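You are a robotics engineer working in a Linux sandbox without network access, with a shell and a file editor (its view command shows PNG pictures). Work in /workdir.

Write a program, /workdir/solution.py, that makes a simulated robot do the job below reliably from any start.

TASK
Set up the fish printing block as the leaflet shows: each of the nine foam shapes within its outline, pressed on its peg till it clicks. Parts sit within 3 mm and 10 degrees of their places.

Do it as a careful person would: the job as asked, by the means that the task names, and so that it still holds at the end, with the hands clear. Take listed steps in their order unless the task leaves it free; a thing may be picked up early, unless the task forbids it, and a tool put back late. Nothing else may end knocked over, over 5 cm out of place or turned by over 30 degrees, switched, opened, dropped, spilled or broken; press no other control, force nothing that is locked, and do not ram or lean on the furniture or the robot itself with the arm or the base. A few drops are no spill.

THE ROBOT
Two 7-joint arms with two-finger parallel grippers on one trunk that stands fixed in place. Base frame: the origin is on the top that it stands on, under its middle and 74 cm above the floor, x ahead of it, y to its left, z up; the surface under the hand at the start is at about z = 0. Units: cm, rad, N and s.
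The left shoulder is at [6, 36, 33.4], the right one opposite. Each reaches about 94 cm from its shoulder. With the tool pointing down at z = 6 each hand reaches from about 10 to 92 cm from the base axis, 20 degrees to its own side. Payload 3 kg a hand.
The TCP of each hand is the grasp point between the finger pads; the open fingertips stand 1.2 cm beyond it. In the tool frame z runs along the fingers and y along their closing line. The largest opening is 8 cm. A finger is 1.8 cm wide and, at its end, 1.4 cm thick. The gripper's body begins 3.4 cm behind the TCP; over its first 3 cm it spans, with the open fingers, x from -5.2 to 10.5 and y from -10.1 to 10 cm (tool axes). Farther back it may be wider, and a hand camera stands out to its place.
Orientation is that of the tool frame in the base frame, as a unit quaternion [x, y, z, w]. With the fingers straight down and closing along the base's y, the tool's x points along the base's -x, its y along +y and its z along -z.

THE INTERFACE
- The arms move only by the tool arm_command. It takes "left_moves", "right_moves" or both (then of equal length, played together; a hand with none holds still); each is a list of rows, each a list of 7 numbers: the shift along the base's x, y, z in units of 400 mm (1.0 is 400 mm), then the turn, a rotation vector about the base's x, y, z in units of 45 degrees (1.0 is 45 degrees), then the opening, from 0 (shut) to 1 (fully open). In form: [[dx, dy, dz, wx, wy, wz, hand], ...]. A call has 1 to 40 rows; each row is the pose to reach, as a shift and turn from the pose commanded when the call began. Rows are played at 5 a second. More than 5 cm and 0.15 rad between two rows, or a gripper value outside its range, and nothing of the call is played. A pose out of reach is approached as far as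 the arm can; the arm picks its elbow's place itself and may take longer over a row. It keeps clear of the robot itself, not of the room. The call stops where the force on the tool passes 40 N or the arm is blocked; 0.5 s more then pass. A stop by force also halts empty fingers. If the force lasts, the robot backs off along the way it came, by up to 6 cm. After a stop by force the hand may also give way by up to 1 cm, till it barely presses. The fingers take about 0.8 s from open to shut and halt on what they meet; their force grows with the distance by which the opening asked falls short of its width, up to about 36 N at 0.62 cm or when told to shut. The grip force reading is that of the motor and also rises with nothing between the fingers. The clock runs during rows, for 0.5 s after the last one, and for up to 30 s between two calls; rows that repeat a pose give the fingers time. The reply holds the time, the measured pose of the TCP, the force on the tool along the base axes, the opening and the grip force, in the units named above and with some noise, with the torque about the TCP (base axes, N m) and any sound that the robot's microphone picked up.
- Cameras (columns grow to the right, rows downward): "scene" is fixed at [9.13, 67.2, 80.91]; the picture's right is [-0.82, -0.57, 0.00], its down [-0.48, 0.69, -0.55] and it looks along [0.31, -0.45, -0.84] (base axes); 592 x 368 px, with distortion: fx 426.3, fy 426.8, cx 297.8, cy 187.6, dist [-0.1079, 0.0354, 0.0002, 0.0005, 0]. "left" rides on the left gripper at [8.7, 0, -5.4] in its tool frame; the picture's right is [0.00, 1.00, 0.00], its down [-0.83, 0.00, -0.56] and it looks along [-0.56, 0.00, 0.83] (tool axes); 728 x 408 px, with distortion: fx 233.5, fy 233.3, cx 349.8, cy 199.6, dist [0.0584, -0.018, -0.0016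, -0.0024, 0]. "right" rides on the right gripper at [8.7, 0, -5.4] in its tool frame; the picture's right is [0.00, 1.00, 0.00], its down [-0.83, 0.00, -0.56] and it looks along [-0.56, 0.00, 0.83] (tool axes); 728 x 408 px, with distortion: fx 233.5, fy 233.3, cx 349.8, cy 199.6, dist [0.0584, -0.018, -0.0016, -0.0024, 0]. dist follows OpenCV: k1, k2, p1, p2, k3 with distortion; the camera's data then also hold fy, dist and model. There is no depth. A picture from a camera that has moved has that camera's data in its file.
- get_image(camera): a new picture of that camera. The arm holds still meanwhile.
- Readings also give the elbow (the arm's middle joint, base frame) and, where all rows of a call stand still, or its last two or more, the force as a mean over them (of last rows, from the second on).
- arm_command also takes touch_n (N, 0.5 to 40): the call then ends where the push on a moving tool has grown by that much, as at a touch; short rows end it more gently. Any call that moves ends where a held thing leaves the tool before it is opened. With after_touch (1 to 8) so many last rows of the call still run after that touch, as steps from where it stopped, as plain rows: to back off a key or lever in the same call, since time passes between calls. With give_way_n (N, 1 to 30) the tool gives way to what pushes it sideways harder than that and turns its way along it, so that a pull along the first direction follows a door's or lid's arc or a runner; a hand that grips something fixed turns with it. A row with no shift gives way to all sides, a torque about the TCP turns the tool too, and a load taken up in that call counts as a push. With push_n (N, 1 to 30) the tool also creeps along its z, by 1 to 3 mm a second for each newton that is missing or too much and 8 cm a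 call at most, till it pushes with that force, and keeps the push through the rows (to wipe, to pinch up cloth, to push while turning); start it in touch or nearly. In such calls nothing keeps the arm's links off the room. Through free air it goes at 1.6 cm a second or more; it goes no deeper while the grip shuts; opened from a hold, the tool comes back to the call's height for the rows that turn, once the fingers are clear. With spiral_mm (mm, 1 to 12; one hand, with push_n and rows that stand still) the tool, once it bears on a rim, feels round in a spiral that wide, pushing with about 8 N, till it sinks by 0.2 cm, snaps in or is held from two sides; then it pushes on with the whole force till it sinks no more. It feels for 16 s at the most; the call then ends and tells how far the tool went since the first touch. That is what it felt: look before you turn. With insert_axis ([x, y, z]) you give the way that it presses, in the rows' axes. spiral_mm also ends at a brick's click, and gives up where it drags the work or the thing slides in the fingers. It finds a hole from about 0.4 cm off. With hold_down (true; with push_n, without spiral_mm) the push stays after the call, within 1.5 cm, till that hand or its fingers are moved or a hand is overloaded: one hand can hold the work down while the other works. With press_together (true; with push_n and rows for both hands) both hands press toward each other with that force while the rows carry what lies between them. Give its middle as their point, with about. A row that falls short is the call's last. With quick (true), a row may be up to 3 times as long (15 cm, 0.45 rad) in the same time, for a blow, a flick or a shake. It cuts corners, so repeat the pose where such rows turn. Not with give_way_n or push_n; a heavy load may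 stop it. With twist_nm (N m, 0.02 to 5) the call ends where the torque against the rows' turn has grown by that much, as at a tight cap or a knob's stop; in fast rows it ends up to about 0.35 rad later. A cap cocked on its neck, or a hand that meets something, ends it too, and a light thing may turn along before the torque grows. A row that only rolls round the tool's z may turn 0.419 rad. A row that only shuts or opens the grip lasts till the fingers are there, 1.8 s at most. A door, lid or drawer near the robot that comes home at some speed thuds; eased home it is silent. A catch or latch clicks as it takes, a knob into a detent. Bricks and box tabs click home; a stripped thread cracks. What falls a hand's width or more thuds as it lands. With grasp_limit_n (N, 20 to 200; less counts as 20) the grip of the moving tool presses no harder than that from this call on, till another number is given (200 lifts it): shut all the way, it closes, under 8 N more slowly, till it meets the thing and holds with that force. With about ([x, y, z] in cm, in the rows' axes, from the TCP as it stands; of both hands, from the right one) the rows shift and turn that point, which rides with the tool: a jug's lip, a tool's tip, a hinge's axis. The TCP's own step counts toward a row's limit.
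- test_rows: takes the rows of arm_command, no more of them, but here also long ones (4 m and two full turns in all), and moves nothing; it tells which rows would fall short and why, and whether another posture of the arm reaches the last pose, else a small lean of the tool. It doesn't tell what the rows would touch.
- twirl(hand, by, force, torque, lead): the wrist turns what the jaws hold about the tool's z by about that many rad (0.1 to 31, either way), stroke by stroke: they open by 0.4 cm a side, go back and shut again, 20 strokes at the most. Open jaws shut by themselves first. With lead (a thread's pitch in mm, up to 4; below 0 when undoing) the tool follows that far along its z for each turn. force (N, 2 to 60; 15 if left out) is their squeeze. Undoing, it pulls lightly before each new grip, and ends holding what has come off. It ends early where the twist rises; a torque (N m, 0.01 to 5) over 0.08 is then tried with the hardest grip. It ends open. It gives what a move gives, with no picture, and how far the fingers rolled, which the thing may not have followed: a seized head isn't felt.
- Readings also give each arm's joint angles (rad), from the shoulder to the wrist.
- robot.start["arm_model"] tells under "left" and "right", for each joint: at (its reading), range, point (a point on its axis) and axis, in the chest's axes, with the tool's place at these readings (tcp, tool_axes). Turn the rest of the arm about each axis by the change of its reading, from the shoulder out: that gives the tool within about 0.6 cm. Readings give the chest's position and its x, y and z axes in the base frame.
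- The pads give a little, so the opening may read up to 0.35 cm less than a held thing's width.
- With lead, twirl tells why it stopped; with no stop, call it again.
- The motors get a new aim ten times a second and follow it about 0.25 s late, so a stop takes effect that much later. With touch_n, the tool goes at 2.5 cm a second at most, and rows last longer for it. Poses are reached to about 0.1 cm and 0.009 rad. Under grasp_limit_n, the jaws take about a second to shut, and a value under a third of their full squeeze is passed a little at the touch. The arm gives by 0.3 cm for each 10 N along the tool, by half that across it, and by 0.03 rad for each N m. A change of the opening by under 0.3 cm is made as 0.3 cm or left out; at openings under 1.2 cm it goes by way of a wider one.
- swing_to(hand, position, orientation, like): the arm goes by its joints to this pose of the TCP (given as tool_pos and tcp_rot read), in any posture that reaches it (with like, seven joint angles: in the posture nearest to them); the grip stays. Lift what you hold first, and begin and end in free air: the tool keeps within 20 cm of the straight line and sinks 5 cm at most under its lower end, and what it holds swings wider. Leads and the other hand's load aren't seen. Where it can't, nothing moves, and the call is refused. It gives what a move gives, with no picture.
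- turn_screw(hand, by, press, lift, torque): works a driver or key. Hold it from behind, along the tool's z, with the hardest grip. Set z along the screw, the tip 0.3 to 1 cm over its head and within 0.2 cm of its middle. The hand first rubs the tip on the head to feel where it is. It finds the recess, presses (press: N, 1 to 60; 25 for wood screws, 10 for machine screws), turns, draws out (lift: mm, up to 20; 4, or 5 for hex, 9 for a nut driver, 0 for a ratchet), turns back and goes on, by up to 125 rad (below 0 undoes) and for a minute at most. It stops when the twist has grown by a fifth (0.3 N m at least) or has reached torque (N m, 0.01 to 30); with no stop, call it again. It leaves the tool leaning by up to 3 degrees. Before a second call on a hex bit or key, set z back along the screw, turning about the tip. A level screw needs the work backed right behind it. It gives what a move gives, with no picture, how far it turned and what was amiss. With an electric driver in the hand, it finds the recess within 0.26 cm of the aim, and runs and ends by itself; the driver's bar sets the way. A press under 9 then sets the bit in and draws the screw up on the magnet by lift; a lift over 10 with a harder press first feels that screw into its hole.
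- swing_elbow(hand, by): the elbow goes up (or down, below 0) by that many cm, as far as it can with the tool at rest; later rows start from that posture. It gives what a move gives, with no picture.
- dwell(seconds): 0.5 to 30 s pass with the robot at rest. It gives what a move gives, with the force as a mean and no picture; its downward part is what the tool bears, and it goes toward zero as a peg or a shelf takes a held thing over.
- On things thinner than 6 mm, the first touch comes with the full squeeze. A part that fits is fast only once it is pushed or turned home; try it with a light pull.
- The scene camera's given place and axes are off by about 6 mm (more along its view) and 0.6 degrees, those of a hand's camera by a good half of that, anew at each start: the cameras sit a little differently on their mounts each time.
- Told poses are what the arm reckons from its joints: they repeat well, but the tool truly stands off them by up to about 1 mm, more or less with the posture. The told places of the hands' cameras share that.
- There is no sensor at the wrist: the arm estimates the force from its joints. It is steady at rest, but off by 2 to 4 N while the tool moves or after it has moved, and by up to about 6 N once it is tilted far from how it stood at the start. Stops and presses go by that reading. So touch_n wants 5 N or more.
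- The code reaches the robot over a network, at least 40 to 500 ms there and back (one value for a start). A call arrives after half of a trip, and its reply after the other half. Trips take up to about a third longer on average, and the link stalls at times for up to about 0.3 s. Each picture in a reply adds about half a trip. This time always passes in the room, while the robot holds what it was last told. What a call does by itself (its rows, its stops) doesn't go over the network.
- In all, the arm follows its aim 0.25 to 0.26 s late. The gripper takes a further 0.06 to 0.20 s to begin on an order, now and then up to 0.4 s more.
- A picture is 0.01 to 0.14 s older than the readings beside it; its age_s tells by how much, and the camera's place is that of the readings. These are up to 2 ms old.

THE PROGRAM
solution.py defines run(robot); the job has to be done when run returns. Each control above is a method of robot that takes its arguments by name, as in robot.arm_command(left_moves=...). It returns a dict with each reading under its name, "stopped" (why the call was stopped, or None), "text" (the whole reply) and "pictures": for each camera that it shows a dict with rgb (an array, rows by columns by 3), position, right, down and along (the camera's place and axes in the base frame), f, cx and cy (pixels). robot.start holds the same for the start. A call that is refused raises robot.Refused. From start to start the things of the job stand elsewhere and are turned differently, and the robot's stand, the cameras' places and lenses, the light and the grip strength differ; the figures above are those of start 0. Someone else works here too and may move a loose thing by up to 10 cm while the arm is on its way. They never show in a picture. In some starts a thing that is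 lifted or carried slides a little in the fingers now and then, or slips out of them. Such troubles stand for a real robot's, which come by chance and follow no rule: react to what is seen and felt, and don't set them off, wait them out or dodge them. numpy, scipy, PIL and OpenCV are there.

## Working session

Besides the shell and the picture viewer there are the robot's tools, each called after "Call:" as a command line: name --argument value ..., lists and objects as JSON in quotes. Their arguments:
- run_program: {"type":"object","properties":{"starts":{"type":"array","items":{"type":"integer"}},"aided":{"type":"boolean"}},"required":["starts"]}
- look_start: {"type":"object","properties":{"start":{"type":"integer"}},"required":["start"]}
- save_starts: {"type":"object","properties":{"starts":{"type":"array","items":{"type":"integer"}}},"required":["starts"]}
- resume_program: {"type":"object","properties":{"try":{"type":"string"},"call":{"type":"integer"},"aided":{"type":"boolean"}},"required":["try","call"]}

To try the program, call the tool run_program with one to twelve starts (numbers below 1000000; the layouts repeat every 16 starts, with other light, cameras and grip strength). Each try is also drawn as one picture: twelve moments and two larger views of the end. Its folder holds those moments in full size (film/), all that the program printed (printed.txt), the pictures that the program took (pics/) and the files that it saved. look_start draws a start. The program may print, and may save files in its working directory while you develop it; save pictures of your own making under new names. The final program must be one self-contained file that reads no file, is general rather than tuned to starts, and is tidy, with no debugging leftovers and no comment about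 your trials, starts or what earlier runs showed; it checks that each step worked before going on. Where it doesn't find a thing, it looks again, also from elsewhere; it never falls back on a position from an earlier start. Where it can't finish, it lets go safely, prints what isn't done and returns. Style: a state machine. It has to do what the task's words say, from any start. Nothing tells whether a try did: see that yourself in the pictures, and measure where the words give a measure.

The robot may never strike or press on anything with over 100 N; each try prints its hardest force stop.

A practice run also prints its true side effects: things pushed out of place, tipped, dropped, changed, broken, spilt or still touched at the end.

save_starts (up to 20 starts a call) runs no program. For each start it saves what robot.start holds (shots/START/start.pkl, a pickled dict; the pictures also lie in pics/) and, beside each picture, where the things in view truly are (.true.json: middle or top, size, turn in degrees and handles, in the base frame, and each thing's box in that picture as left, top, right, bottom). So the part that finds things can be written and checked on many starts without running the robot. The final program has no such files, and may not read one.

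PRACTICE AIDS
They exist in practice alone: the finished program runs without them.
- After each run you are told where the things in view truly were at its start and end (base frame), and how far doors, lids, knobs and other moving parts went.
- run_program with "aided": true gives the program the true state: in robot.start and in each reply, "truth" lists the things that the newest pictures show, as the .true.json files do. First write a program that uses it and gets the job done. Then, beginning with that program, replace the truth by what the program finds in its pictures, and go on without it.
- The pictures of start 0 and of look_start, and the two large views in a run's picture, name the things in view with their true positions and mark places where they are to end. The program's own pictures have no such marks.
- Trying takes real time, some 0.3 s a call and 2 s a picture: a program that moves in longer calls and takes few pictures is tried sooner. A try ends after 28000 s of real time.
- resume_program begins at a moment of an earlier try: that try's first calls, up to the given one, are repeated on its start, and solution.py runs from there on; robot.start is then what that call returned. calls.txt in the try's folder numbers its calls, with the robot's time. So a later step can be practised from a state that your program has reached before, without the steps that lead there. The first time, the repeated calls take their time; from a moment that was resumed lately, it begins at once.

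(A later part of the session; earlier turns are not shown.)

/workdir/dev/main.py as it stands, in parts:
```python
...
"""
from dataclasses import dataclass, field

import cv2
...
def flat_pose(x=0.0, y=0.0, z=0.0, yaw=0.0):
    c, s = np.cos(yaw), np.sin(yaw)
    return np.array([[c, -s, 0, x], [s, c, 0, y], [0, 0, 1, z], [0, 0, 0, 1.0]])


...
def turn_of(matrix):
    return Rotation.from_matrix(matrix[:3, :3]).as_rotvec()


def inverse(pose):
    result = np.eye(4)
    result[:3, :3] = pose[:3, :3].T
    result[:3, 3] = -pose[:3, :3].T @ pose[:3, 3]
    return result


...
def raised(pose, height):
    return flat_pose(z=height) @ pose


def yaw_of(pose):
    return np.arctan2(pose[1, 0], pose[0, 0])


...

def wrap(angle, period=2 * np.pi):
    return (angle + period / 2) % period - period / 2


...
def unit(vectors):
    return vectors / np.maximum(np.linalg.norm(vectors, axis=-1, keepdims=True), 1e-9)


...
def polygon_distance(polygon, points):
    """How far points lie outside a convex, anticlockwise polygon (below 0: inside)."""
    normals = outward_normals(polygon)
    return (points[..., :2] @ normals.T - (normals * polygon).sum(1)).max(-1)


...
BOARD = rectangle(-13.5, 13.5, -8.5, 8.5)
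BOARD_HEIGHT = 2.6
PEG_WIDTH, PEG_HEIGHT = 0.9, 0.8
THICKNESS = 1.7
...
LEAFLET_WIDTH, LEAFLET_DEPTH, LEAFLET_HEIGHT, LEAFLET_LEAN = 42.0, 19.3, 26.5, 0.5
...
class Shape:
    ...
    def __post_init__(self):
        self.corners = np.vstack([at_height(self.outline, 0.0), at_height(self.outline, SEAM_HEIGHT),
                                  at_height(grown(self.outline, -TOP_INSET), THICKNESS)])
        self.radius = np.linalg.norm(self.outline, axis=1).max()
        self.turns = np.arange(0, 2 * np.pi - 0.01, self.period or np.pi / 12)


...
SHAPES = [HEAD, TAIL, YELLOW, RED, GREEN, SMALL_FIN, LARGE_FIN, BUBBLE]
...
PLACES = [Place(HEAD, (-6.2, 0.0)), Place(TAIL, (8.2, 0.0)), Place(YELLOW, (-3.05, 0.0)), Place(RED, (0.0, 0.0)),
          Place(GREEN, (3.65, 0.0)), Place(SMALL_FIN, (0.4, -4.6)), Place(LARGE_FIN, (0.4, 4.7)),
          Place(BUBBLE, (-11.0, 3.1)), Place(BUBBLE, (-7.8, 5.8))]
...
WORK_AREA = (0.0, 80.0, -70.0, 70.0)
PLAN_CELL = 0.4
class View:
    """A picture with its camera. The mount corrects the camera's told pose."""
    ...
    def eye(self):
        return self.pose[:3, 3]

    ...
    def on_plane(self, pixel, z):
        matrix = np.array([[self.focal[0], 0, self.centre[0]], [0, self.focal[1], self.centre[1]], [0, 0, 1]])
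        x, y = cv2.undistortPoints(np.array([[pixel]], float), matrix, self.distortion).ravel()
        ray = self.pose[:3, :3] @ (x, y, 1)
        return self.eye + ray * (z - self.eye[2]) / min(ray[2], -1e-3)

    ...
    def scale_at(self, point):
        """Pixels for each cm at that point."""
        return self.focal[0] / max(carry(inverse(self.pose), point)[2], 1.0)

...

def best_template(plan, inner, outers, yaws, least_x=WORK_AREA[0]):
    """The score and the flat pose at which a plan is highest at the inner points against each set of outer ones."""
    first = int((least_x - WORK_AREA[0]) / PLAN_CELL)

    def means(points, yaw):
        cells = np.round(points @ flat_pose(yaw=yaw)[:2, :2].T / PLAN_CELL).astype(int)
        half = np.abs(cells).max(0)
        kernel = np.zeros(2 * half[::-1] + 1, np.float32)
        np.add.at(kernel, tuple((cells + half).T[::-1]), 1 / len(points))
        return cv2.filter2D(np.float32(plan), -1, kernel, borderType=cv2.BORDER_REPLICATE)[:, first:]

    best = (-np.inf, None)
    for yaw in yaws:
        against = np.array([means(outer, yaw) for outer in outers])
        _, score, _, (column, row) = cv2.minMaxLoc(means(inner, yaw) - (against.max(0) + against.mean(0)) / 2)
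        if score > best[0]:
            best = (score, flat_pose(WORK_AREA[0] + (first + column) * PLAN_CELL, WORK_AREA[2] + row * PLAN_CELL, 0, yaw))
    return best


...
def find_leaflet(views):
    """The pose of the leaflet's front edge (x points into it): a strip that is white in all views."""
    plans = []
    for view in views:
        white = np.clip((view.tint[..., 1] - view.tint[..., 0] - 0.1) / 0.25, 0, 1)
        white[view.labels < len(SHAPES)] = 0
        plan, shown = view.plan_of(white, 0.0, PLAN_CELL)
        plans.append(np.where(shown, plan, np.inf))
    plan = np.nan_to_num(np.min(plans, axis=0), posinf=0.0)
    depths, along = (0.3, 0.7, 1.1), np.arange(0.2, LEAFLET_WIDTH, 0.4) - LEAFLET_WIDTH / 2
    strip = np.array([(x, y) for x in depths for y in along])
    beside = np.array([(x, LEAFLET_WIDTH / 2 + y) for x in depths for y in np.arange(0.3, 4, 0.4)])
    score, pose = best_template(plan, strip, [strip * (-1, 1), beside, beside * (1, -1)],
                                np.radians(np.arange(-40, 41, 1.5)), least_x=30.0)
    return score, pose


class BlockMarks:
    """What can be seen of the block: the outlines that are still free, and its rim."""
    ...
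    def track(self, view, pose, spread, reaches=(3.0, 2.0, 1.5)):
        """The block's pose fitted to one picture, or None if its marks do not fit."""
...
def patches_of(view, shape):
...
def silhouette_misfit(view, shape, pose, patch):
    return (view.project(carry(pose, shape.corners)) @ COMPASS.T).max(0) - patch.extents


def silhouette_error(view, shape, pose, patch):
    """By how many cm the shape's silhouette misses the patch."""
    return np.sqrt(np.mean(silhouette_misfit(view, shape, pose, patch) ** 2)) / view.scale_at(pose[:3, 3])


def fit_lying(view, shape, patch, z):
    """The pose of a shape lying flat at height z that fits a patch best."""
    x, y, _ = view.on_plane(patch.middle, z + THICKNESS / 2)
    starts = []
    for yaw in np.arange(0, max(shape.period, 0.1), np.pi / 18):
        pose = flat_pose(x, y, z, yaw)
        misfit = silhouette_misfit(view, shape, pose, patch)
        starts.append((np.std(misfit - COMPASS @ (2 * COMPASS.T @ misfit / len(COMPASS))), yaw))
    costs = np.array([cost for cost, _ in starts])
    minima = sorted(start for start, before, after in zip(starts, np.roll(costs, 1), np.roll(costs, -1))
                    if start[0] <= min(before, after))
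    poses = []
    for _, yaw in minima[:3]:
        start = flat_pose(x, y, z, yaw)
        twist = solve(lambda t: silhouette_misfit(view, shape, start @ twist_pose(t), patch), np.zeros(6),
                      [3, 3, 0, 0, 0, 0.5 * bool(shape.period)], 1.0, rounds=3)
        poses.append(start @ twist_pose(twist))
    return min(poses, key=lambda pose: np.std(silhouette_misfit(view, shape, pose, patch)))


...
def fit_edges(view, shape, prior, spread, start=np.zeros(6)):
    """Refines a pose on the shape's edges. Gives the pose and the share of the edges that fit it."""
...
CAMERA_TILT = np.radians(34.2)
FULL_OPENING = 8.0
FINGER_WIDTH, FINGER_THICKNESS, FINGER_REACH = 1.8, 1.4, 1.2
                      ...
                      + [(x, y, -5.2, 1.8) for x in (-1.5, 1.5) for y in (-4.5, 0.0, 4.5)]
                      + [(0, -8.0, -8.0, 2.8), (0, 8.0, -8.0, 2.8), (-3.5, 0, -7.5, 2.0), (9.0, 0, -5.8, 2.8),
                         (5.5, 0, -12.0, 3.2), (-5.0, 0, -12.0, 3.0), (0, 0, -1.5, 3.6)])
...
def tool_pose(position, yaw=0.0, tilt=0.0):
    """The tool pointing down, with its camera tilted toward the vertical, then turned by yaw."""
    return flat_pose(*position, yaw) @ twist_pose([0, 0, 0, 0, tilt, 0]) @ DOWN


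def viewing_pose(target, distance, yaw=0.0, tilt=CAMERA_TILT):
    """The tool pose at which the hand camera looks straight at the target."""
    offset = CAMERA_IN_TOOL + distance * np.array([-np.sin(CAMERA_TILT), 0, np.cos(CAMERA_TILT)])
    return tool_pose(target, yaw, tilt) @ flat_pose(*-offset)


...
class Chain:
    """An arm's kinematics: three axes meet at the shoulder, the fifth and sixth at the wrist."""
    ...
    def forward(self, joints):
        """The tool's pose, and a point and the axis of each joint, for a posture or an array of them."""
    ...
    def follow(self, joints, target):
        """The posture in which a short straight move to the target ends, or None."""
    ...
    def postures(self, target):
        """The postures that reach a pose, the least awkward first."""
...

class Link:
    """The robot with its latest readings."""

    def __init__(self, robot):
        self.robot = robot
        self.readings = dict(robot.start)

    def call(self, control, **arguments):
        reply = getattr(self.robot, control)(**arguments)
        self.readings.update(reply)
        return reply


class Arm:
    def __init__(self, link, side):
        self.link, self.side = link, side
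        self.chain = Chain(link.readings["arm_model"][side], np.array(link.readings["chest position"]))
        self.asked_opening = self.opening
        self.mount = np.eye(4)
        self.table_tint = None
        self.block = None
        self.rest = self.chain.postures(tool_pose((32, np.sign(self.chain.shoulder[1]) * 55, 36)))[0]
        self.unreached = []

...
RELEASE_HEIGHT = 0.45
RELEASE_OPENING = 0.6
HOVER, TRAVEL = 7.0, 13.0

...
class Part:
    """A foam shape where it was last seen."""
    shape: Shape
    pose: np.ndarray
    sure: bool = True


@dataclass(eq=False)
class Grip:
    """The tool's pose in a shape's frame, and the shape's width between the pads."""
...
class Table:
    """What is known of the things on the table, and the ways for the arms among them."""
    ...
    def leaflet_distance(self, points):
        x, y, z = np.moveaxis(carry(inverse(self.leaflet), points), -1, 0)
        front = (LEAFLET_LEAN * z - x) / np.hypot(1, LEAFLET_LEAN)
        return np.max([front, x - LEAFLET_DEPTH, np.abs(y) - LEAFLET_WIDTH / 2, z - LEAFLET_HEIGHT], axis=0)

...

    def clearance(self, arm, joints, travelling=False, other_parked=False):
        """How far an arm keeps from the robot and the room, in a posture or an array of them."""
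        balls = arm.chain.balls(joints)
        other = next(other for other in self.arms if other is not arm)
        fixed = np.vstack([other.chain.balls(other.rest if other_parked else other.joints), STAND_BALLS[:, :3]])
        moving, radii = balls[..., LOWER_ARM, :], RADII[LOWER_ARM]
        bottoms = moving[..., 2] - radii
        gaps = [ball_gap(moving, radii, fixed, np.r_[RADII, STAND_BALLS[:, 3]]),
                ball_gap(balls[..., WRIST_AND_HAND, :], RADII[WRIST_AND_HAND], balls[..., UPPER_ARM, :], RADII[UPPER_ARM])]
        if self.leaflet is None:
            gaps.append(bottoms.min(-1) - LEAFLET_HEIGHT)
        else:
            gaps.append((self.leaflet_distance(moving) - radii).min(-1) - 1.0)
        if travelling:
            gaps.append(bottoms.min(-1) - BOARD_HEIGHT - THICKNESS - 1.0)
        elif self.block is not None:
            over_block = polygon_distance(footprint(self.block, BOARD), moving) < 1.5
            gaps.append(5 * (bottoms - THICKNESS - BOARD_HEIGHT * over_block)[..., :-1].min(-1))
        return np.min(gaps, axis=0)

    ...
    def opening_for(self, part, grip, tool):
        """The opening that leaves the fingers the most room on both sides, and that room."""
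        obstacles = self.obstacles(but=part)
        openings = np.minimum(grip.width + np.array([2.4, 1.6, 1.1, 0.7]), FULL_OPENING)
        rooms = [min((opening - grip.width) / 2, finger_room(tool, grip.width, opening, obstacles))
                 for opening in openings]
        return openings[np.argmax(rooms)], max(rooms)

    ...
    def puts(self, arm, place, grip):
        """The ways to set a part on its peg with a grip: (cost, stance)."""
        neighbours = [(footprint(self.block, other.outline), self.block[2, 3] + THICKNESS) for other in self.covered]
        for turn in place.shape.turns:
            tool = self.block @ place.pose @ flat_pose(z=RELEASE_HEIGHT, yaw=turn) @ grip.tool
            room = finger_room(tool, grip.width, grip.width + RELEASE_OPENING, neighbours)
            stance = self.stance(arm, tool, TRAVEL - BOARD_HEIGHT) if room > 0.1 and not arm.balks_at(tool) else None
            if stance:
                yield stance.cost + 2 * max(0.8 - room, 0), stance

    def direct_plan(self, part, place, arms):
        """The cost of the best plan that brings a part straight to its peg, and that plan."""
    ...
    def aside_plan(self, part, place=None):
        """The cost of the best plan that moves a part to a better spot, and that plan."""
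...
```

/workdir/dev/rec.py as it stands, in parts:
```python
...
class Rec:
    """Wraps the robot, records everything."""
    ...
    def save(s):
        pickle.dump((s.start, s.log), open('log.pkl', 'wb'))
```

```bash
cd /workdir; python - <<'E'
s=open('dev/p3_arm.py').read()
s=s.replace("(9.0, 0, -5.8, 2.8)","(8.9, 0, -6.0, 2.6)")
s=s.replace("tool_pose((32, np.sign(self.chain.shoulder[1]) * 55, 36))","tool_pose((39, np.sign(self.chain.shoulder[1]) * 51, 50))")
a=s.index('class Link:')
s=s[:a]+'''class Setback(Exception):
    """A step did not go as it should."""


class Link:
    """The robot with its latest readings."""

    def __init__(self, robot):
        self.robot = robot
        self.readings = dict(robot.start)

    def call(self, control, **arguments):
        try:
            reply = getattr(self.robot, control)(**arguments)
        except self.robot.Refused as refusal:
            raise Setback(f"{control} was refused: {refusal}") from refusal
        self.readings.update(reply)
        return reply


class Arm:
    def __init__(self, link, side):
        self.link, self.side = link, side
        self.chain = Chain(link.readings["arm_model"][side], np.array(link.readings["chest position"]))
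        self.outward = np.sign(self.chain.shoulder[1])
        self.rest = self.chain.postures(tool_pose((39, 51 * self.outward, 50)))[0]
        self.asked_opening = FULL_OPENING
        self.mount = np.eye(4)
        self.table_tint = None
        self.level = 0.0
        self.unreached = []

    def reading(self, name):
        return np.array(self.link.readings[f"{self.side}_{name}"], float)

    @property
    def pose(self):
        pose = flat_pose(*self.reading("tool_pos"))
        pose[:3, :3] = Rotation.from_quat(self.reading("tcp_rot")).as_matrix()
        return pose

    @property
    def joints(self):
        return self.reading("joint angles")

    @property
    def opening(self):
        return float(self.reading("opening"))

    @property
    def push(self):
        return self.reading("ft_force")[2]

    def is_at(self, tool, shift=0.5, turn=0.04):
        return poses_agree(self.pose, tool, shift, turn)

    def balks_at(self, tool):
        """Whether the arm has already failed to come to much the same pose."""
        return any(poses_agree(tool, pose, 1.5, 0.2) for pose in self.unreached)

    def look(self):
        return View(self.link.call("get_image", camera=self.side)["pictures"][self.side], self.mount, self.table_tint)

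    def play(self, twists, **options):
        grip = float(np.clip(self.asked_opening / FULL_OPENING, 0, 1))
        rows = [(twist[:3] / 40).tolist() + (twist[3:] / (np.pi / 4)).tolist() + [grip] for twist in twists]
        return self.link.call("arm_command", **{f"{self.side}_moves": rows}, **options)

    def twist_to(self, tool):
        return np.r_[tool[:3, 3] - self.pose[:3, 3], turn_of(tool @ inverse(self.pose))]

    def move(self, tool, step=3.0, **options):
        """Goes to a pose along a straight line, in rows of the given length."""
        twist = self.twist_to(tool)
        count = max(np.linalg.norm(twist[:3]) / step, np.linalg.norm(twist[3:]) / 0.12, 1)
        count = min(int(np.ceil(count)), 40)
        return self.play(np.linspace(0, twist, count + 1)[1:], **options)

    def rise_to(self, z):
        return self.move(raised(self.pose, max(z - self.pose[2, 3], 0)), step=2.0)

    def set_opening(self, opening):
        self.asked_opening = opening
        return self.play(np.zeros((2, 6)))

    def swing(self, joints):
        tool = self.chain.forward(joints)[0]
        return self.link.call("swing_to", hand=self.side, position=tool[:3, 3].tolist(), like=joints.tolist(),
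                              orientation=Rotation.from_matrix(tool[:3, :3]).as_quat().tolist())
'''
open('dev/p3_arm.py','w').write(s)
s=open('dev/p1_model.py').read()
s=s.replace('''def wrap(angle''','''def poses_agree(first, second, shift, turn):
    between = inverse(first) @ second
    return np.linalg.norm(between[:3, 3]) < shift and np.linalg.norm(turn_of(between)) < turn


def wrap(angle''')
s=s.replace('''from dataclasses import dataclass, field
''','''from dataclasses import dataclass
''')
s=s.replace('''        self.turns = np.arange(0, 2 * np.pi - 0.01, self.period or np.pi / 12)
''','''        self.turns = np.arange(0, 2 * np.pi - 0.01, self.period or np.pi / 9)

    def turned_like(self, pose, other):
        """Of the poses in which the shape looks the same, the one nearest to another."""
        difference = wrap(yaw_of(other) - yaw_of(pose))
        return pose @ flat_pose(yaw=difference - wrap(difference, self.period) if self.period else difference)
''')
open('dev/p1_model.py','w').write(s)
s=open('dev/p2_vision.py').read()
s=s.replace('''np.radians(np.arange(-40, 41, 1.5)), least_x=30.0)
    return score, pose''','''np.radians(np.arange(-40, 41, 1.5)), (30.0, 68.0))
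    return pose if score > 0.4 else None''')
s=s.replace("least_x=WORK_AREA[0]):","span=WORK_AREA[:2]):")
s=s.replace("first = int((least_x - WORK_AREA[0]) / PLAN_CELL)","first, last = (int((x - WORK_AREA[0]) / PLAN_CELL) for x in span)")
s=s.replace("[:, first:]","[:, first:last]")
s=s.replace('''        plans.append(np.where(shown, plan, np.inf))
    plan = np.nan_to_num(np.min(plans, axis=0), posinf=0.0)
''','''        plans.append((plan * shown, shown))
    total, count = np.sum(plans, axis=0)
    plan = total / np.maximum(count, 1)
''').replace("a strip that is white in all views","a white strip with table before and beside it")
a=s.index('def silhouette_error'); b=s.index('def fit_lying')
s=s[:a]+'''def silhouette_error(view, shape, pose, patch):
    """How badly the shape's silhouette misses the patch: under 1, it fits."""
    misfit, scale = silhouette_misfit(view, shape, pose, patch), view.scale_at(pose[:3, 3])
    return max(np.std(misfit) / (0.9 + 0.05 * scale), abs(np.mean(misfit)) / (2.5 + 0.1 * scale))


'''+s[b:]
open('dev/p2_vision.py','w').write(s)
s=open('dev/p4_plan.py').read()
s=s.replace("HOVER, TRAVEL = 7.0, 13.0","PICK_HOVER, PUT_HOVER = 10.0, 7.0")
s=s.replace("TRAVEL - BOARD_HEIGHT","PUT_HOVER").replace("TRAVEL)","PICK_HOVER)")
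s=s.replace('''    def clearance(self''','''    def behind_leaflet(self, eye, point):
        return self.leaflet_distance(np.linspace(eye, point, 60)).min() < 0.6

    def sightings(self, view, shape, level):
        """The loose parts of a shape that a picture shows, the best first."""
        found = []
        for patch in patches_of(view, shape):
            x, y, _ = spot = view.on_plane(patch.middle, level + THICKNESS / 2)
            raised_spot = view.on_plane(patch.middle, level + BOARD_HEIGHT + THICKNESS / 2)
            on_block = carry(inverse(self.block), raised_spot)[:2]
            placed = any(place.shape is shape and polygon_distance(place.outline, on_block) < 0 for place in self.covered)
            within = WORK_AREA[0] < x < WORK_AREA[1] and WORK_AREA[2] < y < WORK_AREA[3]
            large = patch.area > 0.8 * view.scale_at(spot) ** 2
            if within and large and not placed and not self.behind_leaflet(view.eye, spot):
                pose = fit_lying(view, shape, patch, level + BOARD_HEIGHT * (polygon_distance(BOARD, on_block) < 0))
                found.append((silhouette_error(view, shape, pose, patch) + (not patch.whole), pose))
        return [Part(shape, pose, error < 1) for error, pose in sorted(found, key=lambda item: item[0]) if error < 6]

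    def observe(self, view, level):
        """Brings the loose parts up to date with a picture."""
        loose = []
        for shape in SHAPES:
            count = sum(place.shape is shape and place not in self.covered for place in PLACES)
            seen = self.sightings(view, shape, level) if count else []
            known = sorted((part for part in self.loose if part.shape is shape),
                           key=lambda part: -min((part.distance(other) for other in seen), default=0))
            kept = []
            for part in sorted(seen + known, key=lambda part: not part.sure):
                if all(part.distance(other) > 2.4 for other in kept):
                    kept.append(part)
            loose += kept[:count]
        self.loose = loose

    def clearance(self''')
s=s.replace('''    sure: bool = True
''','''    sure: bool = True

    def distance(self, other):
        return np.linalg.norm(self.pose[:2, 3] - other.pose[:2, 3])
''')
open('dev/p4_plan.py','w').write(s)
E
cat > dev/p5_job.py <<'E'


# ---------------------------------------------------------------------------------------------
# The job
# ---------------------------------------------------------------------------------------------

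LYING = (1.0, 1.0, 0, 0, 0, 0.2)
IN_HAND = (0.3, 0.3, 0, 0, 0, 0.1)
ON_PEG = (0.3, 0.3, 0, 0.03, 0.03, 0.1)
BLOCK_DRIFT = (0.5, 0.5, 0.03, 0.001, 0.001, 0.02)
CALIBRATION_VIEWS = [(21, 0, 34), (17, -60, 10), (17, 60, 10), (16, 0, 0)]
SURVEY_VIEWS = [((48, 14), 50, 0), ((28, 18), 48, 34)]
FURTHER_VIEWS = [((45, 35), 45, 15), ((25, 0), 42, 34), ((52, 0), 45, 10), ((30, 45), 42, 34), ((62, 38), 40, 20)]
MOST_SETBACKS = 12


class Job:
    """A state machine: each state is a method that returns the next state."""

    def __init__(self, robot):
        self.link = Link(robot)
        self.arms = [Arm(self.link, side) for side in ("left", "right")]
        self.table = Table(self.arms)
        self.arm = self.arms[0]
        self.to_do = list(PLACES)
        self.left_out = []
        self.setbacks = 0
        self.plan = None
        self.held = None
        self.goal = None

    def run(self):
        state = self.clear_hands
        while state:
            self.note(state.__name__)
            try:
                state = state()
            except Setback as setback:
                self.note(f"Setback in {state.__name__}: {setback}")
                self.setbacks += 1
                state = self.recover if self.table.block is not None and state != self.finish else None

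    def note(self, text):
        print(f"{self.link.readings['t']:6.1f} {text}")

    @property
    def place(self):
        return self.to_do[0]

    # Moving about

    def checked(self, reply):
        if reply["stopped"]:
            raise Setback(reply["stopped"])
        return reply

    def reach(self, tool, **options):
        """Moves in a straight line, and makes sure that the tool arrives."""
        self.checked(self.arm.move(tool, **options))
        if not self.arm.is_at(tool):
            raise Setback("the arm fell short")

    def travel(self, goal):
        """Swings to a posture, in short legs along a free route."""
        route = self.table.route(self.arm, goal)
        if route is None:
            raise Setback("no free way")
        for end in route:
            legs = int(np.max(np.abs(end - self.arm.joints) / (1.2, 1.0, 1.2, 1.0, 1.2, 1.2, 2.5))) + 1
            for joints in np.linspace(self.arm.joints, end, legs + 1)[1:]:
                self.checked(self.arm.swing(joints))

    def glide(self, goal):
        """Carries a part level and gently to a posture's pose where the way allows it; else swings there."""
        arm = self.arm
        way = np.linspace(arm.joints, goal, 121)
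        poses = arm.chain.forward(way)[0]
        poses[:, 2, 3] = np.linspace(poses[0, 2, 3], poses[-1, 2, 3], len(way))
        clearances = self.table.clearance(arm, way, low_things=False)
        if clearances.min() > min(2.0, clearances[0] - 0.3, clearances[-1] - 0.3) and poses[:, 2, 2].max() < -0.8:
            poses[:, :3, 3] += np.linspace(arm.pose[:3, 3] - poses[0, :3, 3], np.zeros(3), len(way))
            steps = [max(np.linalg.norm(b[:3, 3] - a[:3, 3]) / 3.0, np.linalg.norm(turn_of(inverse(a) @ b)) / 0.1)
                     for a, b in zip(poses, poses[1:])]
            marks = np.searchsorted(np.cumsum(steps), np.arange(1, sum(steps))) + 1
            rows = poses[np.r_[marks, len(way) - 1]]
            for stretch in np.array_split(rows, len(rows) // 22 + 1):
                self.checked(arm.play([arm.twist_to(pose) for pose in stretch]))
                if not arm.is_at(stretch[-1], 1.0, 0.05):
                    break
        if not arm.is_at(arm.chain.forward(goal)[0]) or np.abs(arm.joints - goal).max() > 0.6:
            self.travel(goal)

    def park(self):
        if np.abs(self.arm.joints - self.arm.rest).max() > 0.3:
            self.travel(self.arm.rest)

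    def use(self, arm):
        if arm is not self.arm:
            self.park()
            self.arm = arm
        if self.table.block is not None:
            self.table.block[2, 3] = arm.level + BOARD_HEIGHT

    def look_at(self, point, distance, yaw=0.0, tilt=CAMERA_TILT):
        """A picture of a point from about the given side, or None if the arm cannot look there."""
        away = unit(np.r_[point[:2] - self.arm.chain.shoulder[:2], 0])
        for shift, turn in ((0, 0), (0, 0.4), (0, -0.4), (4, 0), (-4, 0), (4, 0.5), (4, -0.5), (8, 0), (-8, 0), (14, 0)):
            stance = self.table.stance(self.arm, viewing_pose(point + shift * away, distance, yaw + turn, tilt))
            if stance and stance.cost < 2.0:
                try:
                    self.travel(stance.joints)
                except Setback as setback:
                    self.note(f"No view from there: {setback}")
                    continue
                return self.arm.look()
        return None

    def overview(self, spot, distance, tilt):
        return self.look_at(np.array([spot[0], spot[1] * self.arm.outward, 0.0]), distance, tilt=np.radians(tilt))

    # Keeping track of the block and the held part

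    def track_block(self, view, pose, reach=1.5):
        marks = BlockMarks(self.table.covered)
        tracked = marks.track(view, pose, BLOCK_DRIFT)
        return marks.track(view, marks.search(view, pose, reach, 0.06)[1], BLOCK_DRIFT) if tracked is None else tracked

    def fit_held(self, view):
        """Measures anew where the part sits in the hand. Gives how far it is from where it was."""
        expected = self.arm.pose @ self.held
        pose, share = fit_edges(view, self.place.shape, expected, IN_HAND)
        shift = np.linalg.norm(pose[:3, 3] - expected[:3, 3])
        self.note(f"held: share {share:.2f} shift {(inverse(expected) @ pose)[:2, 3].round(2)}")
        if share < 0.45:
            return np.inf
        self.held = inverse(self.arm.pose) @ pose
        return shift

    # States: getting ready

    def clear_hands(self):
        for arm in self.arms:
            arm.move(raised(flat_pose(-3) @ arm.pose, max(LEAFLET_HEIGHT + 11 - arm.pose[2, 3], 0)))
        self.use(self.arms[1])
        return self.survey

    def survey(self):
        self.views = {arm: [] for arm in self.arms}
        block = None
        for viewpoints in [SURVEY_VIEWS] + [[viewpoint] for viewpoint in FURTHER_VIEWS]:
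            for arm in self.arms[::-1]:
                self.use(arm)
                self.views[arm] += filter(None, (self.overview(*viewpoint) for viewpoint in viewpoints))
            views = [view for arm in self.arms for view in self.views[arm]]
            self.table.leaflet = find_leaflet([view for view in views if view.pose[0, 2] > 0.3])
            block = next((pose for pose in map(find_block, views[::-1]) if pose is not None), None)
            if self.table.leaflet is not None and block is not None:
                self.table.block = block
                return self.calibrate
        self.note("The block or the leaflet was not found.")
        return self.finish

    def calibrate(self):
        marks = BlockMarks()
        for arm in self.arms:
            self.use(arm)
            arm.table_tint = np.mean([view.table_tint for view in self.views[arm]], axis=0)
            views, poses = [], []
            for distance, yaw, tilt in CALIBRATION_VIEWS:
                view = self.look_at(self.table.block[:3, 3], distance, np.radians(yaw), np.radians(tilt))
                if view:
                    _, pose = max((marks.search(view, self.table.block @ flat_pose(yaw=turn), 2.0, 0.06)
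                                   for turn in (0, np.pi)), key=lambda result: result[0])
                    pose = marks.track(view, pose, (1, 1, 1, 0.01, 0.01, 0.05))
                    if pose is not None:
                        views.append(view)
                        poses.append(pose)
            if len(views) < 3:
                raise Setback("the block did not show well enough")
            arm.mount, self.table.block, misfit = calibrate(views, poses, marks)
            arm.level = self.table.block[2, 3] - BOARD_HEIGHT
            self.note(f"mount {arm.mount[:3, 3].round(2)} level {arm.level:.2f} misfit {misfit:.2f} views {len(views)}")
            for view in self.views[arm] + views:
                view.pose = view.told @ arm.mount
                self.table.observe(view, arm.level)
        return self.choose

    # States: fetching a part

    def choose(self):
        if self.to_do and self.setbacks > MOST_SETBACKS:
            self.left_out.append(self.to_do.pop(0))
            self.setbacks = 0
        if not self.to_do:
            return self.inspect
        parts = [part for part in self.table.loose if part.shape is self.place.shape]
        if not parts:
            return self.search
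        cost, plan = min((self.table.direct_plan(part, self.place, self.arms) for part in parts), key=lambda item: item[0])
        if cost > 4.5:
            aside_cost, aside = min((self.table.aside_plan(part, self.place) for part in parts), key=lambda item: item[0])
            plan = aside if aside_cost + 3 < cost else plan
        if plan is None:
            raise Setback(f"no way to take the {self.place.shape.name}")
        self.plan = plan
        self.note(f"{self.place.shape.name}: {plan.arm.side} cost {cost:.1f} aside {plan.aside} at {plan.part.pose[:2, 3].round(1)}")
        return self.approach

    def search(self):
        for viewpoint in SURVEY_VIEWS[::-1] + FURTHER_VIEWS:
            for arm in sorted(self.arms, key=lambda arm: arm is not self.arm):
                self.use(arm)
                view = self.overview(*viewpoint)
                if view:
                    self.table.observe(view, arm.level)
                if any(part.shape is self.place.shape for part in self.table.loose):
                    return self.choose
        self.setbacks = MOST_SETBACKS
        raise Setback(f"the {self.place.shape.name} is nowhere to be seen")

    def approach(self):
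        plan, shape = self.plan, self.plan.part.shape
        self.use(plan.arm)
        try:
            self.travel(plan.pick.above)
        except Setback:
            self.arm.unreached.append(plan.pick.tool)
            raise
        if self.arm.opening < plan.opening - 0.3:
            self.arm.set_opening(FULL_OPENING)
        view = self.arm.look()
        self.table.loose.remove(plan.part)
        self.table.observe(view, self.arm.level)
        part = min((part for part in self.table.loose if part.shape is shape), key=plan.part.distance, default=None)
        if part is None or part.distance(plan.part) > 2.0:
            raise Setback(f"the {shape.name} is no longer where it was")
        pose, share = fit_edges(view, shape, part.pose, LYING)
        self.note(f"lying: sure {part.sure} share {share:.2f}")
        if not part.sure or share < 0.5:
            raise Setback(f"the {shape.name} does not lie as expected")
        part.pose = shape.turned_like(pose, plan.pick.tool @ inverse(plan.grip.tool))
        tool = part.pose @ plan.grip.tool
        plan.opening, room = self.table.opening_for(part, plan.grip, tool)
        joints = self.arm.chain.follow(plan.pick.joints, tool)
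        if not poses_agree(tool, plan.pick.tool, 2.0, 0.3) or room < 0.1 or joints is None or self.table.clearance(self.arm, joints) < 0:
            raise Setback(f"the {shape.name} needs another grip")
        plan.part, plan.pick.tool = part, tool
        return self.grasp

    def grasp(self):
        arm, plan = self.arm, self.plan
        arm.asked_opening = plan.opening
        self.reach(raised(plan.pick.tool, 3.2))
        self.reach(plan.pick.tool, step=0.8, touch_n=10)
        arm.set_opening(0.0)
        if abs(arm.opening - plan.grip.width) > 0.5:
            raise Setback(f"the fingers shut to {arm.opening:.1f} cm, not {plan.grip.width:.1f}")
        self.held = inverse(arm.pose) @ plan.part.pose
        if self.fit_held(arm.look()) > 0.4:
            self.held = None
            raise Setback("the part does not sit well between the fingers")
        self.table.loose.remove(plan.part)
        return self.carry

    def carry(self):
        self.reach(raised(self.plan.pick.tool, PICK_HOVER), step=2.0)
        self.glide(self.plan.put.above)
        return self.set_down if self.plan.aside else self.align

    def set_down(self):
        arm, plan = self.arm, self.plan
        self.reach(raised(plan.put.tool, 1.5))
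        arm.move(plan.put.tool, step=0.5, touch_n=7)
        arm.set_opening(min(arm.opening + 1.2, FULL_OPENING))
        self.table.loose.append(Part(plan.part.shape, flat_pose(*(arm.pose @ self.held)[:2, 3], arm.level, yaw_of(arm.pose @ self.held))))
        self.held = None
        self.reach(raised(plan.put.tool, PICK_HOVER))
        return self.choose

    # States: fitting a part

    def tool_over_peg(self, height):
        return raised(self.goal, height) @ inverse(self.held)

    def align(self):
        arm, shape = self.arm, self.place.shape
        for height in (1.5, 1.2):
            view = arm.look()
            block = self.track_block(view, self.table.block)
            if block is None:
                raise Setback("the block is not where it was")
            self.note(f"block moved {(inverse(self.table.block) @ block)[:3, 3].round(2)}")
            self.table.block = block
            if self.fit_held(view) > 0.3:
                raise Setback("the part has slid in the fingers")
            self.goal = shape.turned_like(flat_pose(*(block @ self.place.pose)[:3, 3], yaw_of(block)), arm.pose @ self.held)
            if arm.pose[2, 3] > self.tool_over_peg(3.5)[2, 3]:
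                self.reach(self.tool_over_peg(3.0))
            self.reach(self.tool_over_peg(height), step=0.5)
        return self.lower

    def lower(self):
        arm = self.arm
        self.checked(arm.move(self.tool_over_peg(RELEASE_HEIGHT), step=0.15))
        offset = (inverse(self.goal) @ arm.pose @ self.held)[:3, 3]
        self.note(f"lowered {offset.round(2)} push {arm.push:.1f}")
        if offset[2] > PEG_HEIGHT - 0.12:
            raise Setback("the part does not go on its peg")
        arm.set_opening(arm.opening + RELEASE_OPENING)
        self.held = None
        self.reach(raised(arm.pose, 2.0), step=1.0)
        return self.check_seat

    def check_seat(self):
        arm = self.arm
        arm.asked_opening = FULL_OPENING
        self.reach(raised(arm.pose, 4.0))
        pose, share = fit_edges(arm.look(), self.place.shape, raised(self.goal, 0.15), ON_PEG)
        between = inverse(self.goal) @ pose
        self.note(f"seat: share {share:.2f} {between[:2, 3].round(2)} {np.degrees(turn_of(between)).round(1)}")
        if share < 0.4 or np.linalg.norm(between[:2, 3]) > 0.5 or abs(yaw_of(between)) > 0.17:
            raise Setback("the part is not on its peg")
        return self.press

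    def press(self):
        arm = self.arm
        top = arm.pose
        top[:3, 3] = self.goal[:3, 3] + (0, 0, THICKNESS + FINGER_REACH)
        arm.asked_opening = 0.0
        self.reach(raised(top, 2.0), step=0.7)
        arm.move(top, step=0.3, touch_n=10)
        if arm.pose[2, 3] - top[2, 3] > PEG_HEIGHT - 0.12:
            raise Setback("the part stands on top of its peg")
        clicked = False
        for _ in range(10):
            reply = arm.play([np.array([0, 0, -0.2, 0, 0, 0])])
            clicked = "heard" in reply
            if clicked or reply["stopped"] or arm.push > 32:
                break
        self.note(f"pressed: {reply.get('heard')} push {arm.push:.1f} height {arm.pose[2, 3] - top[2, 3]:.2f}")
        arm.move(raised(arm.pose, 1.5), step=0.5)
        arm.asked_opening = FULL_OPENING
        arm.rise_to(top[2, 3] + PUT_HOVER)
        self.table.covered.append(self.to_do.pop(0))
        self.setbacks = 0
        return self.choose

    # States: setbacks and the end

    def recover(self):
        arm = self.arm
        if self.held is not None and arm.opening > 1.0:
            return self.finish
        self.held = None
        arm.set_opening(min(max(arm.opening, 0) + 1.0, FULL_OPENING))
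        arm.rise_to(12.0)
        return self.choose

    def inspect(self):
        view = self.look_at(self.table.block[:3, 3], 22)
        return self.finish

    def finish(self):
        self.park()
        self.note(f"Not done: {[place.shape.name for place in self.left_out + self.to_do]}")


def run(robot):
    Job(robot).run()
E
python - <<'E'
s=open('/workdir/dev/p4_plan.py').read()
s=s.replace("travelling=False, other_parked=False):","travelling=False, other_parked=False, low_things=True):")
s=s.replace("elif self.block is not None:","elif low_things and self.block is not None:")
open('/workdir/dev/p4_plan.py','w').write(s)
E
sh dev/build.sh; cat > solution.py <<'E'
import sys; sys.path.insert(0, '/workdir/dev')
import main
from rec import Rec
def run(robot):
    robot=Rec(robot,False)
    try: main.run(robot)
    finally: robot.save()
E
cd dev; python t8.py | sed 's/np.float64//g; s/array//g' | grep -v "^   [0-9]" | cut -c1-150
```

```text
--- 16
--- 17
   tail [18. 29.] inf 0.1s 
          aside 5.0 0.6s ('right', (29.0), ([ 0.8,  0.9,  0.5,  1.9, -0.8, -0. , -3.2]), ([38., 15.]), (1.5))
   yellow stripe [46. 11.] inf 0.0s 
          aside 1.9 0.2s ('left', (11.0), ([ 0.6,  0.5, -0. ,  2.5,  0. , -0.1,  0. ]), ([38., 15.]), (1.5))
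   large fin [ 27. -37.] inf 0.1s 
          aside 1.2 0.5s ('left', (11.0), ([ 1.1,  1.3,  0.4,  0.9, -0.3,  1.2, -2.3]), ([ 40., -27.]), (2.2))
--- 18
   tail [26. 32.] inf 0.1s 
          aside 0.9 0.4s ('right', (11.0), ([ 1. ,  1. ,  0.3,  1.5, -0.1,  0.7, -1.5]), ([38., 21.]), (4.4))
   small fin [51. 35.] 2.5 0.0s ('left', ([ 0. ,  0.4, -0. ,  2.5,  0. ,  0.2,  1.2]), ([ 0.9,  0.3, -0. ,  2.5,  0. ,  0.3, -1.7]), (1.3))
          aside 0.5 0.3s ('left', (0.0), ([ 0. ,  0.4, -0. ,  2.5,  0. ,  0.2, -0.8]), ([41., 27.]), (3.9))
--- 19
--- 20
   green stripe [17. 22.] inf 0.0s 
          aside 1.3 0.2s ('right', (11.0), ([ 1.2,  0.7,  0.1,  2.1,  0.2,  0.2, -1. ]), ([38., 21.]), (5.7))
   bubble [ 24. -36.] inf 0.8s 
          aside 1.6 2.2s ('left', (11.0), ([ 0.7,  1.3,  0.9,  1.2, -0.8,  1. , -1.3]), ([ 41., -27.]), (4.4))
--- 21
   head [ 49. -20.] inf 0.1s 
          aside 2.8 0.3s ('left', (17.0), ([ 1.1,  0.9, -0.2,  1.5, -0.2,  0.8, -1.2]), ([41., -6.]), (0.7))
--- 22
   tail [14. 26.] inf 0.1s 
          aside 4.0 0.2s ('right', (32.0), ([ 1.9,  0.9, -0.6,  2.1, -0.9, -0.4, -2. ]), ([40., 26.]), (1.8))
   red stripe [48. -5.] inf 0.1s 
          aside 1.1 0.4s ('left', (0.0), ([ 0.8,  0.7,  0. ,  2. , -0. ,  0.4,  0.8]), ([ 38., -24.]), (1.6))
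   green stripe [47.  4.] inf 0.0s 
          aside 3.1 0.2s ('left', (17.0), ([ 0.5,  0.6,  0.1,  2.4, -0.2, -0.1, -3.2]), ([44., 27.]), (0.8))
--- 23
   bubble [ 60. -19.] inf 0.4s 
          aside 2.6 1.2s ('right', (11.0), ([ 0.1,  0.6,  0.2,  2.1,  0.2,  0.5, -1.9]), ([ 44., -18.]), (0.6))
--- 24
   head [ 52. -29.] 3.1 0.1s ('right', ([ 0.1,  0.5,  0. ,  2.4, -0. ,  0.2,  0.1]), ([ 0.3,  0.4,  0.5,  2.5, -0.6,  0.3, -3.3]), (0.9))
          aside 1.8 0.3s ('right', (0.0), ([ 0.1,  0.5,  0. ,  2.4, -0. ,  0.2,  0.1]), ([ 42., -30.]), (0.9))
--- 25
   red stripe [ 26. -29.] inf 0.1s 
          aside 1.4 0.7s ('left', (11.0), ([ 1.4,  0.8, -0.1,  1.8, -0.1,  0.4,  0.7]), ([41., 18.]), (2.6))
--- 26
   yellow stripe [19. 25.] inf 0.1s 
          aside 0.8 0.3s ('right', (11.0), ([ 1.3,  0.7,  0. ,  2.1,  0. ,  0.2, -0.2]), ([34., 15.]), (2.6))
   red stripe [ 34. -47.] inf 0.1s 
          aside 1.3 0.5s ('right', (11.0), ([-0.6,  0.3,  0.2,  2.9,  0.2,  0.2, -2.9]), ([38., 12.]), (7.6))
   green stripe [33. 39.] inf 0.1s 
          aside 1.3 0.3s ('right', (11.0), ([ 1.2,  1.4,  0.1,  0.7,  0.1,  1.1, -1.5]), ([37., 22.]), (4.7))
   small fin [11. -7.] inf 0.1s 
          aside 3.0 0.4s ('left', (11.0), ([ 1.4,  0.4,  0.1,  2.5,  0.2,  0.4, -2.7]), ([35., 15.]), (0.6))
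   large fin [ 23. -27.] inf 0.1s 
          aside 0.9 0.7s ('left', (11.0), ([ 0.9,  0.9,  0.4,  1.6, -0.2,  0.8, -2.1]), ([39., 12.]), (3.7))
   bubble [ 11. -20.] inf 0.8s 
          aside 0.8 2.1s ('left', (11.0), ([ 1.3,  0.6,  0.2,  2.2,  0.2,  0.2, -0.9]), ([38., 12.]), (3.9))
--- 27
   head [ 51. -13.] inf 0.1s 
          aside 3.2 0.3s ('right', (17.0), ([ 0.4,  0.5,  0. ,  2.5, -0.2, -0.2, -3.1]), ([38., 21.]), (0.4))
--- 28
   bubble [ 54. -14.] inf 0.5s 
          aside 2.8 1.6s ('left', (11.0), ([ 0.9,  0.9, -0.1,  1.7, -0.1,  0.4,  0.7]), ([ 41., -27.]), (0.5))
--- 29
   red stripe [ 46. -12.] inf 0.1s 
          aside 3.5 0.4s ('left', (32.0), ([ 1.1,  0.8, -0.2,  2.2,  0.2, -0.3, -3. ]), ([38., -9.]), (1.0))
--- 30
--- 31
   red stripe [ 34. -42.] inf 0.1s 
          aside 1.0 0.6s ('right', (11.0), ([-0.3,  0.3,  0.2,  2.9,  1. ,  0.2, -2.9]), ([ 41., -30.]), (7.6))
   large fin [ 27. -35.] 2.8 0.1s ('left', ([ 0.7,  1.3,  0.9,  1.3, -1.1,  1.1,  0.1]), ([ 1.3,  0.3,  0. ,  2.6, -0. ,  0.2,  0.3]), (2.9))
          aside 0.9 0.7s ('left', (11.0), ([ 1. ,  1. ,  0.3,  1.5, -0.3,  0.5, -0.3]), ([ 38., -26.]), (3.1))
```

Call:
run_program --starts '[2,3]' --aided true

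```text
start 2: the program ran to its end; ended at 268 s after 192 calls; force stops 0; side effects: fb rump is still touched; picture: runs/013_start2/film.png
truly, at the start (base frame, cm): printing block middle [38.1, 1.3, 1.7], turned -86.0 degrees; fish head middle [13.6, -13.1, 0.9], turned 134.0 degrees; yellow stripe middle [43.6, 26.0, 0.9], turned 52.0 degrees; red stripe middle [30.1, -19.9, 0.9], turned -128.0 degrees; green stripe middle [18.2, 0.5, 0.9], turned -174.0 degrees; fish tail middle [26.0, 31.8, 0.9], turned -116.0 degrees; large fin middle [45.5, -25.3, 0.9], turned -11.0 degrees; small fin middle [51.0, 35.2, 0.9], turned -49.0 degrees; bubble middle [24.5, -0.7, 0.9], turned -102.0 degrees; bubble middle [30.0, -26.5, 0.9], turned 25.0 degrees; printing block leaflet middle [66.6, 5.8, 13.3], turned -94.0 degrees
truly, at the end (base frame, cm): printing block middle [38.2, 1.4, 1.7], turned -86.0 degrees; fish head middle [37.7, 8.0, 3.5], turned -86.0 degrees; yellow stripe middle [38.0, 4.4, 3.5], turned -85.0 degrees; red stripe middle [38.2, 1.4, 3.5], turned -86.0 degrees; green stripe middle [40.4, 51.0, 49.2], turned -1.0 degrees; fish tail middle [38.8, -6.8, 3.5], turned -87.0 degrees; large fin middle [45.5, -25.3, 0.9], turned -11.0 degrees; small fin middle [51.0, 35.2, 0.9], turned -49.0 degrees; bubble middle [24.5, -0.7, 0.9], turned -102.0 degrees; bubble middle [30.0, -26.5, 0.9], turned 25.0 degrees
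d: snap push 20.7 height 0.06
 148.4 choose
 148.4 yellow stripe: right cost 0.6 aside False at [43.6 26. ]
 148.4 approach
 154.9 lying: sure True share 0.67
 154.9 grasp
 159.7 held: share 0.89 shift [0.02 0.04]
 159.7 carry
 167.9 align
 167.9 block moved [ 0.02  0.01 -0.02]
 167.9 held: share 0.82 shift [-0.04  0.  ]
 170.4 block moved [-0.03 -0.01  0.02]
 170.4 held: share 0.73 shift [-0.07 -0.03]
 171.4 lower
 173.3 lowered [0.03 0.   0.59] push 5.6
 175.7 check_seat
 176.7 seat: share 0.96 [0.03 0.  ] [-1.3  1.   2.1]
 176.7 press
   128 arm_c r t 183.0 [37.93, 4.45, 5.56] F [-5.7, -8.1, 19.6] op 0.0 25.4 {'heard': 'snap'}
 183.0 pressed: snap push 19.6 height 0.10
 185.6 choose
 185.6 red stripe: left cost 0.7 aside False at [ 30.1 -20.1]
 185.6 approach
 195.4 lying: sure True share 0.81
 195.4 grasp
 201.5 held: share 0.71 shift [-0.07  0.02]
 201.5 carry
 205.7 align
 205.7 block moved [ 0.14 -0.02 -0.03]
 205.7 held: share 0.87 shift [ 0.   -0.01]
 208.3 block moved [ 0.   -0.02  0.02]
 208.3 held: share 0.57 shift [0.03 0.  ]
 209.3 lower
 211.2 lowered [0.03 0.01 0.65] push 6.2
 213.8 check_seat
 214.8 seat: share 0.71 [ 0.05 -0.01] [ 0.4 -4.8 -0.3]
 214.8 press
   157 arm_c l t 221.9 [38.12, 1.3, 5.56] F [-5.1, 6.2, 21.5] op 0.0 25.0 {'heard': 'snap'}
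 221.9 pressed: snap push 21.5 height -0.02
 224.6 choose
 224.6 green stripe: left cost 1.5 aside False at [18.5  0.6]
 224.6 approach
 227.1 lying: sure True share 0.74
 227.1 grasp
 232.3 held: share 0.63 shift [-0.01  0.05]
 232.3 carry
   167 arm_c l t 235.5 [23.35, -0.72, 11.75] F [-0.8, -0.8, -0.2] op 0.0 25.2 {'heard': 'thud', 'stopped in row 4 (left hand)': 'the held thing left the tool; the commanded pose is now the measured o'}
 235.5 Setback in carry: stopped in row 4 (left hand): the held thing left the tool; the commanded pose is now the measured one
 235.5 recover
 237.6 choose
 237.6 search
 241.9 choose
 241.9 green stripe: left cost 1.6 aside False at [20.9 -1.9]
 241.9 approach
 248.3 lying: sure True share 0.79
 248.3 grasp
 253.8 held: share 0.63 shift [-0.05  0.05]
 253.8 carry
 258.6 align
 258.6 block moved [ 0.02  0.03 -0.01]
 258.6 held: share 0.80 shift [ 0.08 -0.08]
 261.3 block moved [-0.01  0.   -0.  ]
 261.3 held: share 0.56 shift [-0.13  0.01]
 262.3 lower
 264.1 lowered [-0.02 -0.    0.78] push 9.3
 264.1 Setback in lower: the part does not go on its peg
 264.1 recover
 264.1 finish
 268.1 Not done: ['green stripe', 'small fin', 'large fin', 'bubble', 'bubble']

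start 3: the program ran to its end; ended at 243 s after 180 calls; force stops 0; side effects: fb flipper is still touched; picture: runs/013_start3/film.png
truly, at the start (base frame, cm): printing block middle [36.9, 0.6, 1.7], turned -97.0 degrees; fish head middle [39.4, -20.8, 0.9], turned -73.0 degrees; yellow stripe middle [39.2, 24.8, 0.9], turned 22.0 degrees; red stripe middle [20.9, -21.1, 0.9], turned -84.0 degrees; green stripe middle [20.2, -9.8, 0.9], turned -121.0 degrees; fish tail middle [20.8, 10.8, 0.9], turned 5.0 degrees; large fin middle [19.9, -0.8, 0.9], turned 22.0 degrees; small fin middle [47.7, 37.2, 0.9], turned -118.0 degrees; bubble middle [50.0, -18.9, 0.9], turned -151.0 degrees; bubble middle [30.1, -39.2, 0.9], turned 13.0 degrees; printing block leaflet middle [65.9, -10.3, 13.3], turned -92.0 degrees
truly, at the end (base frame, cm): printing block middle [39.0, 1.1, 1.7], turned -98.0 degrees; fish head middle [39.9, 7.7, 3.5], turned -99.0 degrees; yellow stripe middle [39.4, 4.1, 3.5], turned -97.0 degrees; red stripe middle [39.0, 1.1, 3.5], turned -98.0 degrees; green stripe middle [38.4, -2.5, 3.5], turned -98.0 degrees; fish tail middle [37.8, -7.0, 3.5], turned -98.0 degrees; large fin middle [19.9, -0.8, 0.9], turned 22.0 degrees; small fin middle [39.6, 50.9, 49.0], turned -117.0 degrees; bubble middle [50.0, -18.9, 0.9], turned -151.0 degrees; bubble middle [30.1, -39.2, 0.9], turned 13.0 degrees
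 cost 0.5 aside False at [39.2 24.7]
 109.7 approach
 115.6 lying: sure True share 0.93
 115.6 grasp
 121.1 held: share 0.88 shift [-0.   -0.04]
 121.1 carry
 128.1 align
 128.1 block moved [-0.03 -0.02 -0.  ]
 128.1 held: share 0.83 shift [ 0.08 -0.08]
 130.9 block moved [-0.02  0.02 -0.01]
 130.9 held: share 0.82 shift [-0.05 -0.02]
 132.1 lower
 133.9 lowered [ 0.04 -0.01  0.61] push 8.2
 136.7 check_seat
 137.7 seat: share 0.96 [ 0.03 -0.05] [-1.7  1.1  2.6]
 137.7 press
   105 arm_c r t 144.5 [37.32, 3.67, 5.53] F [-3.4, -3.6, 20.1] op 0.0 21.2 {'heard': 'snap'}
 144.5 pressed: snap push 20.1 height 0.08
 147.2 choose
 147.2 red stripe: left cost 0.7 aside False at [ 20.7 -21.3]
 147.2 approach
 156.6 lying: sure True share 0.95
 156.6 grasp
 162.1 held: share 0.74 shift [-0.02 -0.08]
 162.1 carry
 166.9 align
 166.9 block moved [-0.02 -0.17  0.  ]
 166.9 held: share 0.91 shift [-0.    0.02]
 169.5 block moved [-0.02 -0.03 -0.01]
 169.5 held: share 0.63 shift [-0.04 -0.03]
 170.7 lower
 172.3 lowered [-0.04  0.02  0.64] push 5.7
 175.1 check_seat
 176.1 seat: share 0.70 [ 0.07 -0.02] [-1.4 -4.8 -1.1]
 176.1 press
   134 arm_c l t 183.5 [36.75, 0.66, 5.51] F [-5.1, 4.9, 19.6] op 0.0 20.6 {'heard': 'snap'}
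 183.5 pressed: snap push 19.6 height -0.09
 186.3 choose
 186.3 green stripe: left cost 1.4 aside False at [20.2 -9.8]
 186.3 approach
 188.1 lying: sure True share 0.90
 188.1 grasp
 193.5 held: share 0.92 shift [ 0.02 -0.06]
 193.5 carry
 197.5 align
 197.5 block moved [ 0.04 -0.02 -0.03]
 197.5 held: share 0.90 shift [-0.06 -0.03]
 200.1 block moved [-0.02 -0.    0.03]
 200.1 held: share 0.91 shift [0.01 0.01]
 201.3 lower
 203.1 lowered [0.03 0.03 0.64] push 5.9
 206.1 check_seat
 207.1 seat: share 0.73 [0.02 0.03] [ 0.1 -1.9  0.1]
 207.1 press
   161 arm_c l t 215.6 [36.4, -3.04, 5.51] F [-6.0, 5.4, 22.9] op 0.0 23.3 {'heard': 'snap'}
 215.6 pressed: snap push 22.9 height -0.09
 218.3 choose
 218.3 small fin: left cost 1.4 aside False at [47.8 37. ]
 218.3 approach
 221.0 lying: sure True share 1.00
 221.0 grasp
 226.0 held: share 0.85 shift [ 0.07 -0.05]
 226.0 carry
 231.4 align
 231.4 block moved [-0.    0.07 -0.04]
 231.4 held: share 0.80 shift [-0.1   0.03]
 234.3 block moved [-0.01  0.04 -0.01]
 234.3 held: share 0.78 shift [0.02 0.01]
 235.5 lower
 237.3 lowered [ 0.03 -0.    0.68] push 6.3
 237.3 Setback in lower: the part does not go on its peg
 237.3 recover
 237.3 finish
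 242.4 Not done: ['small fin', 'large fin', 'bubble', 'bubble']
```

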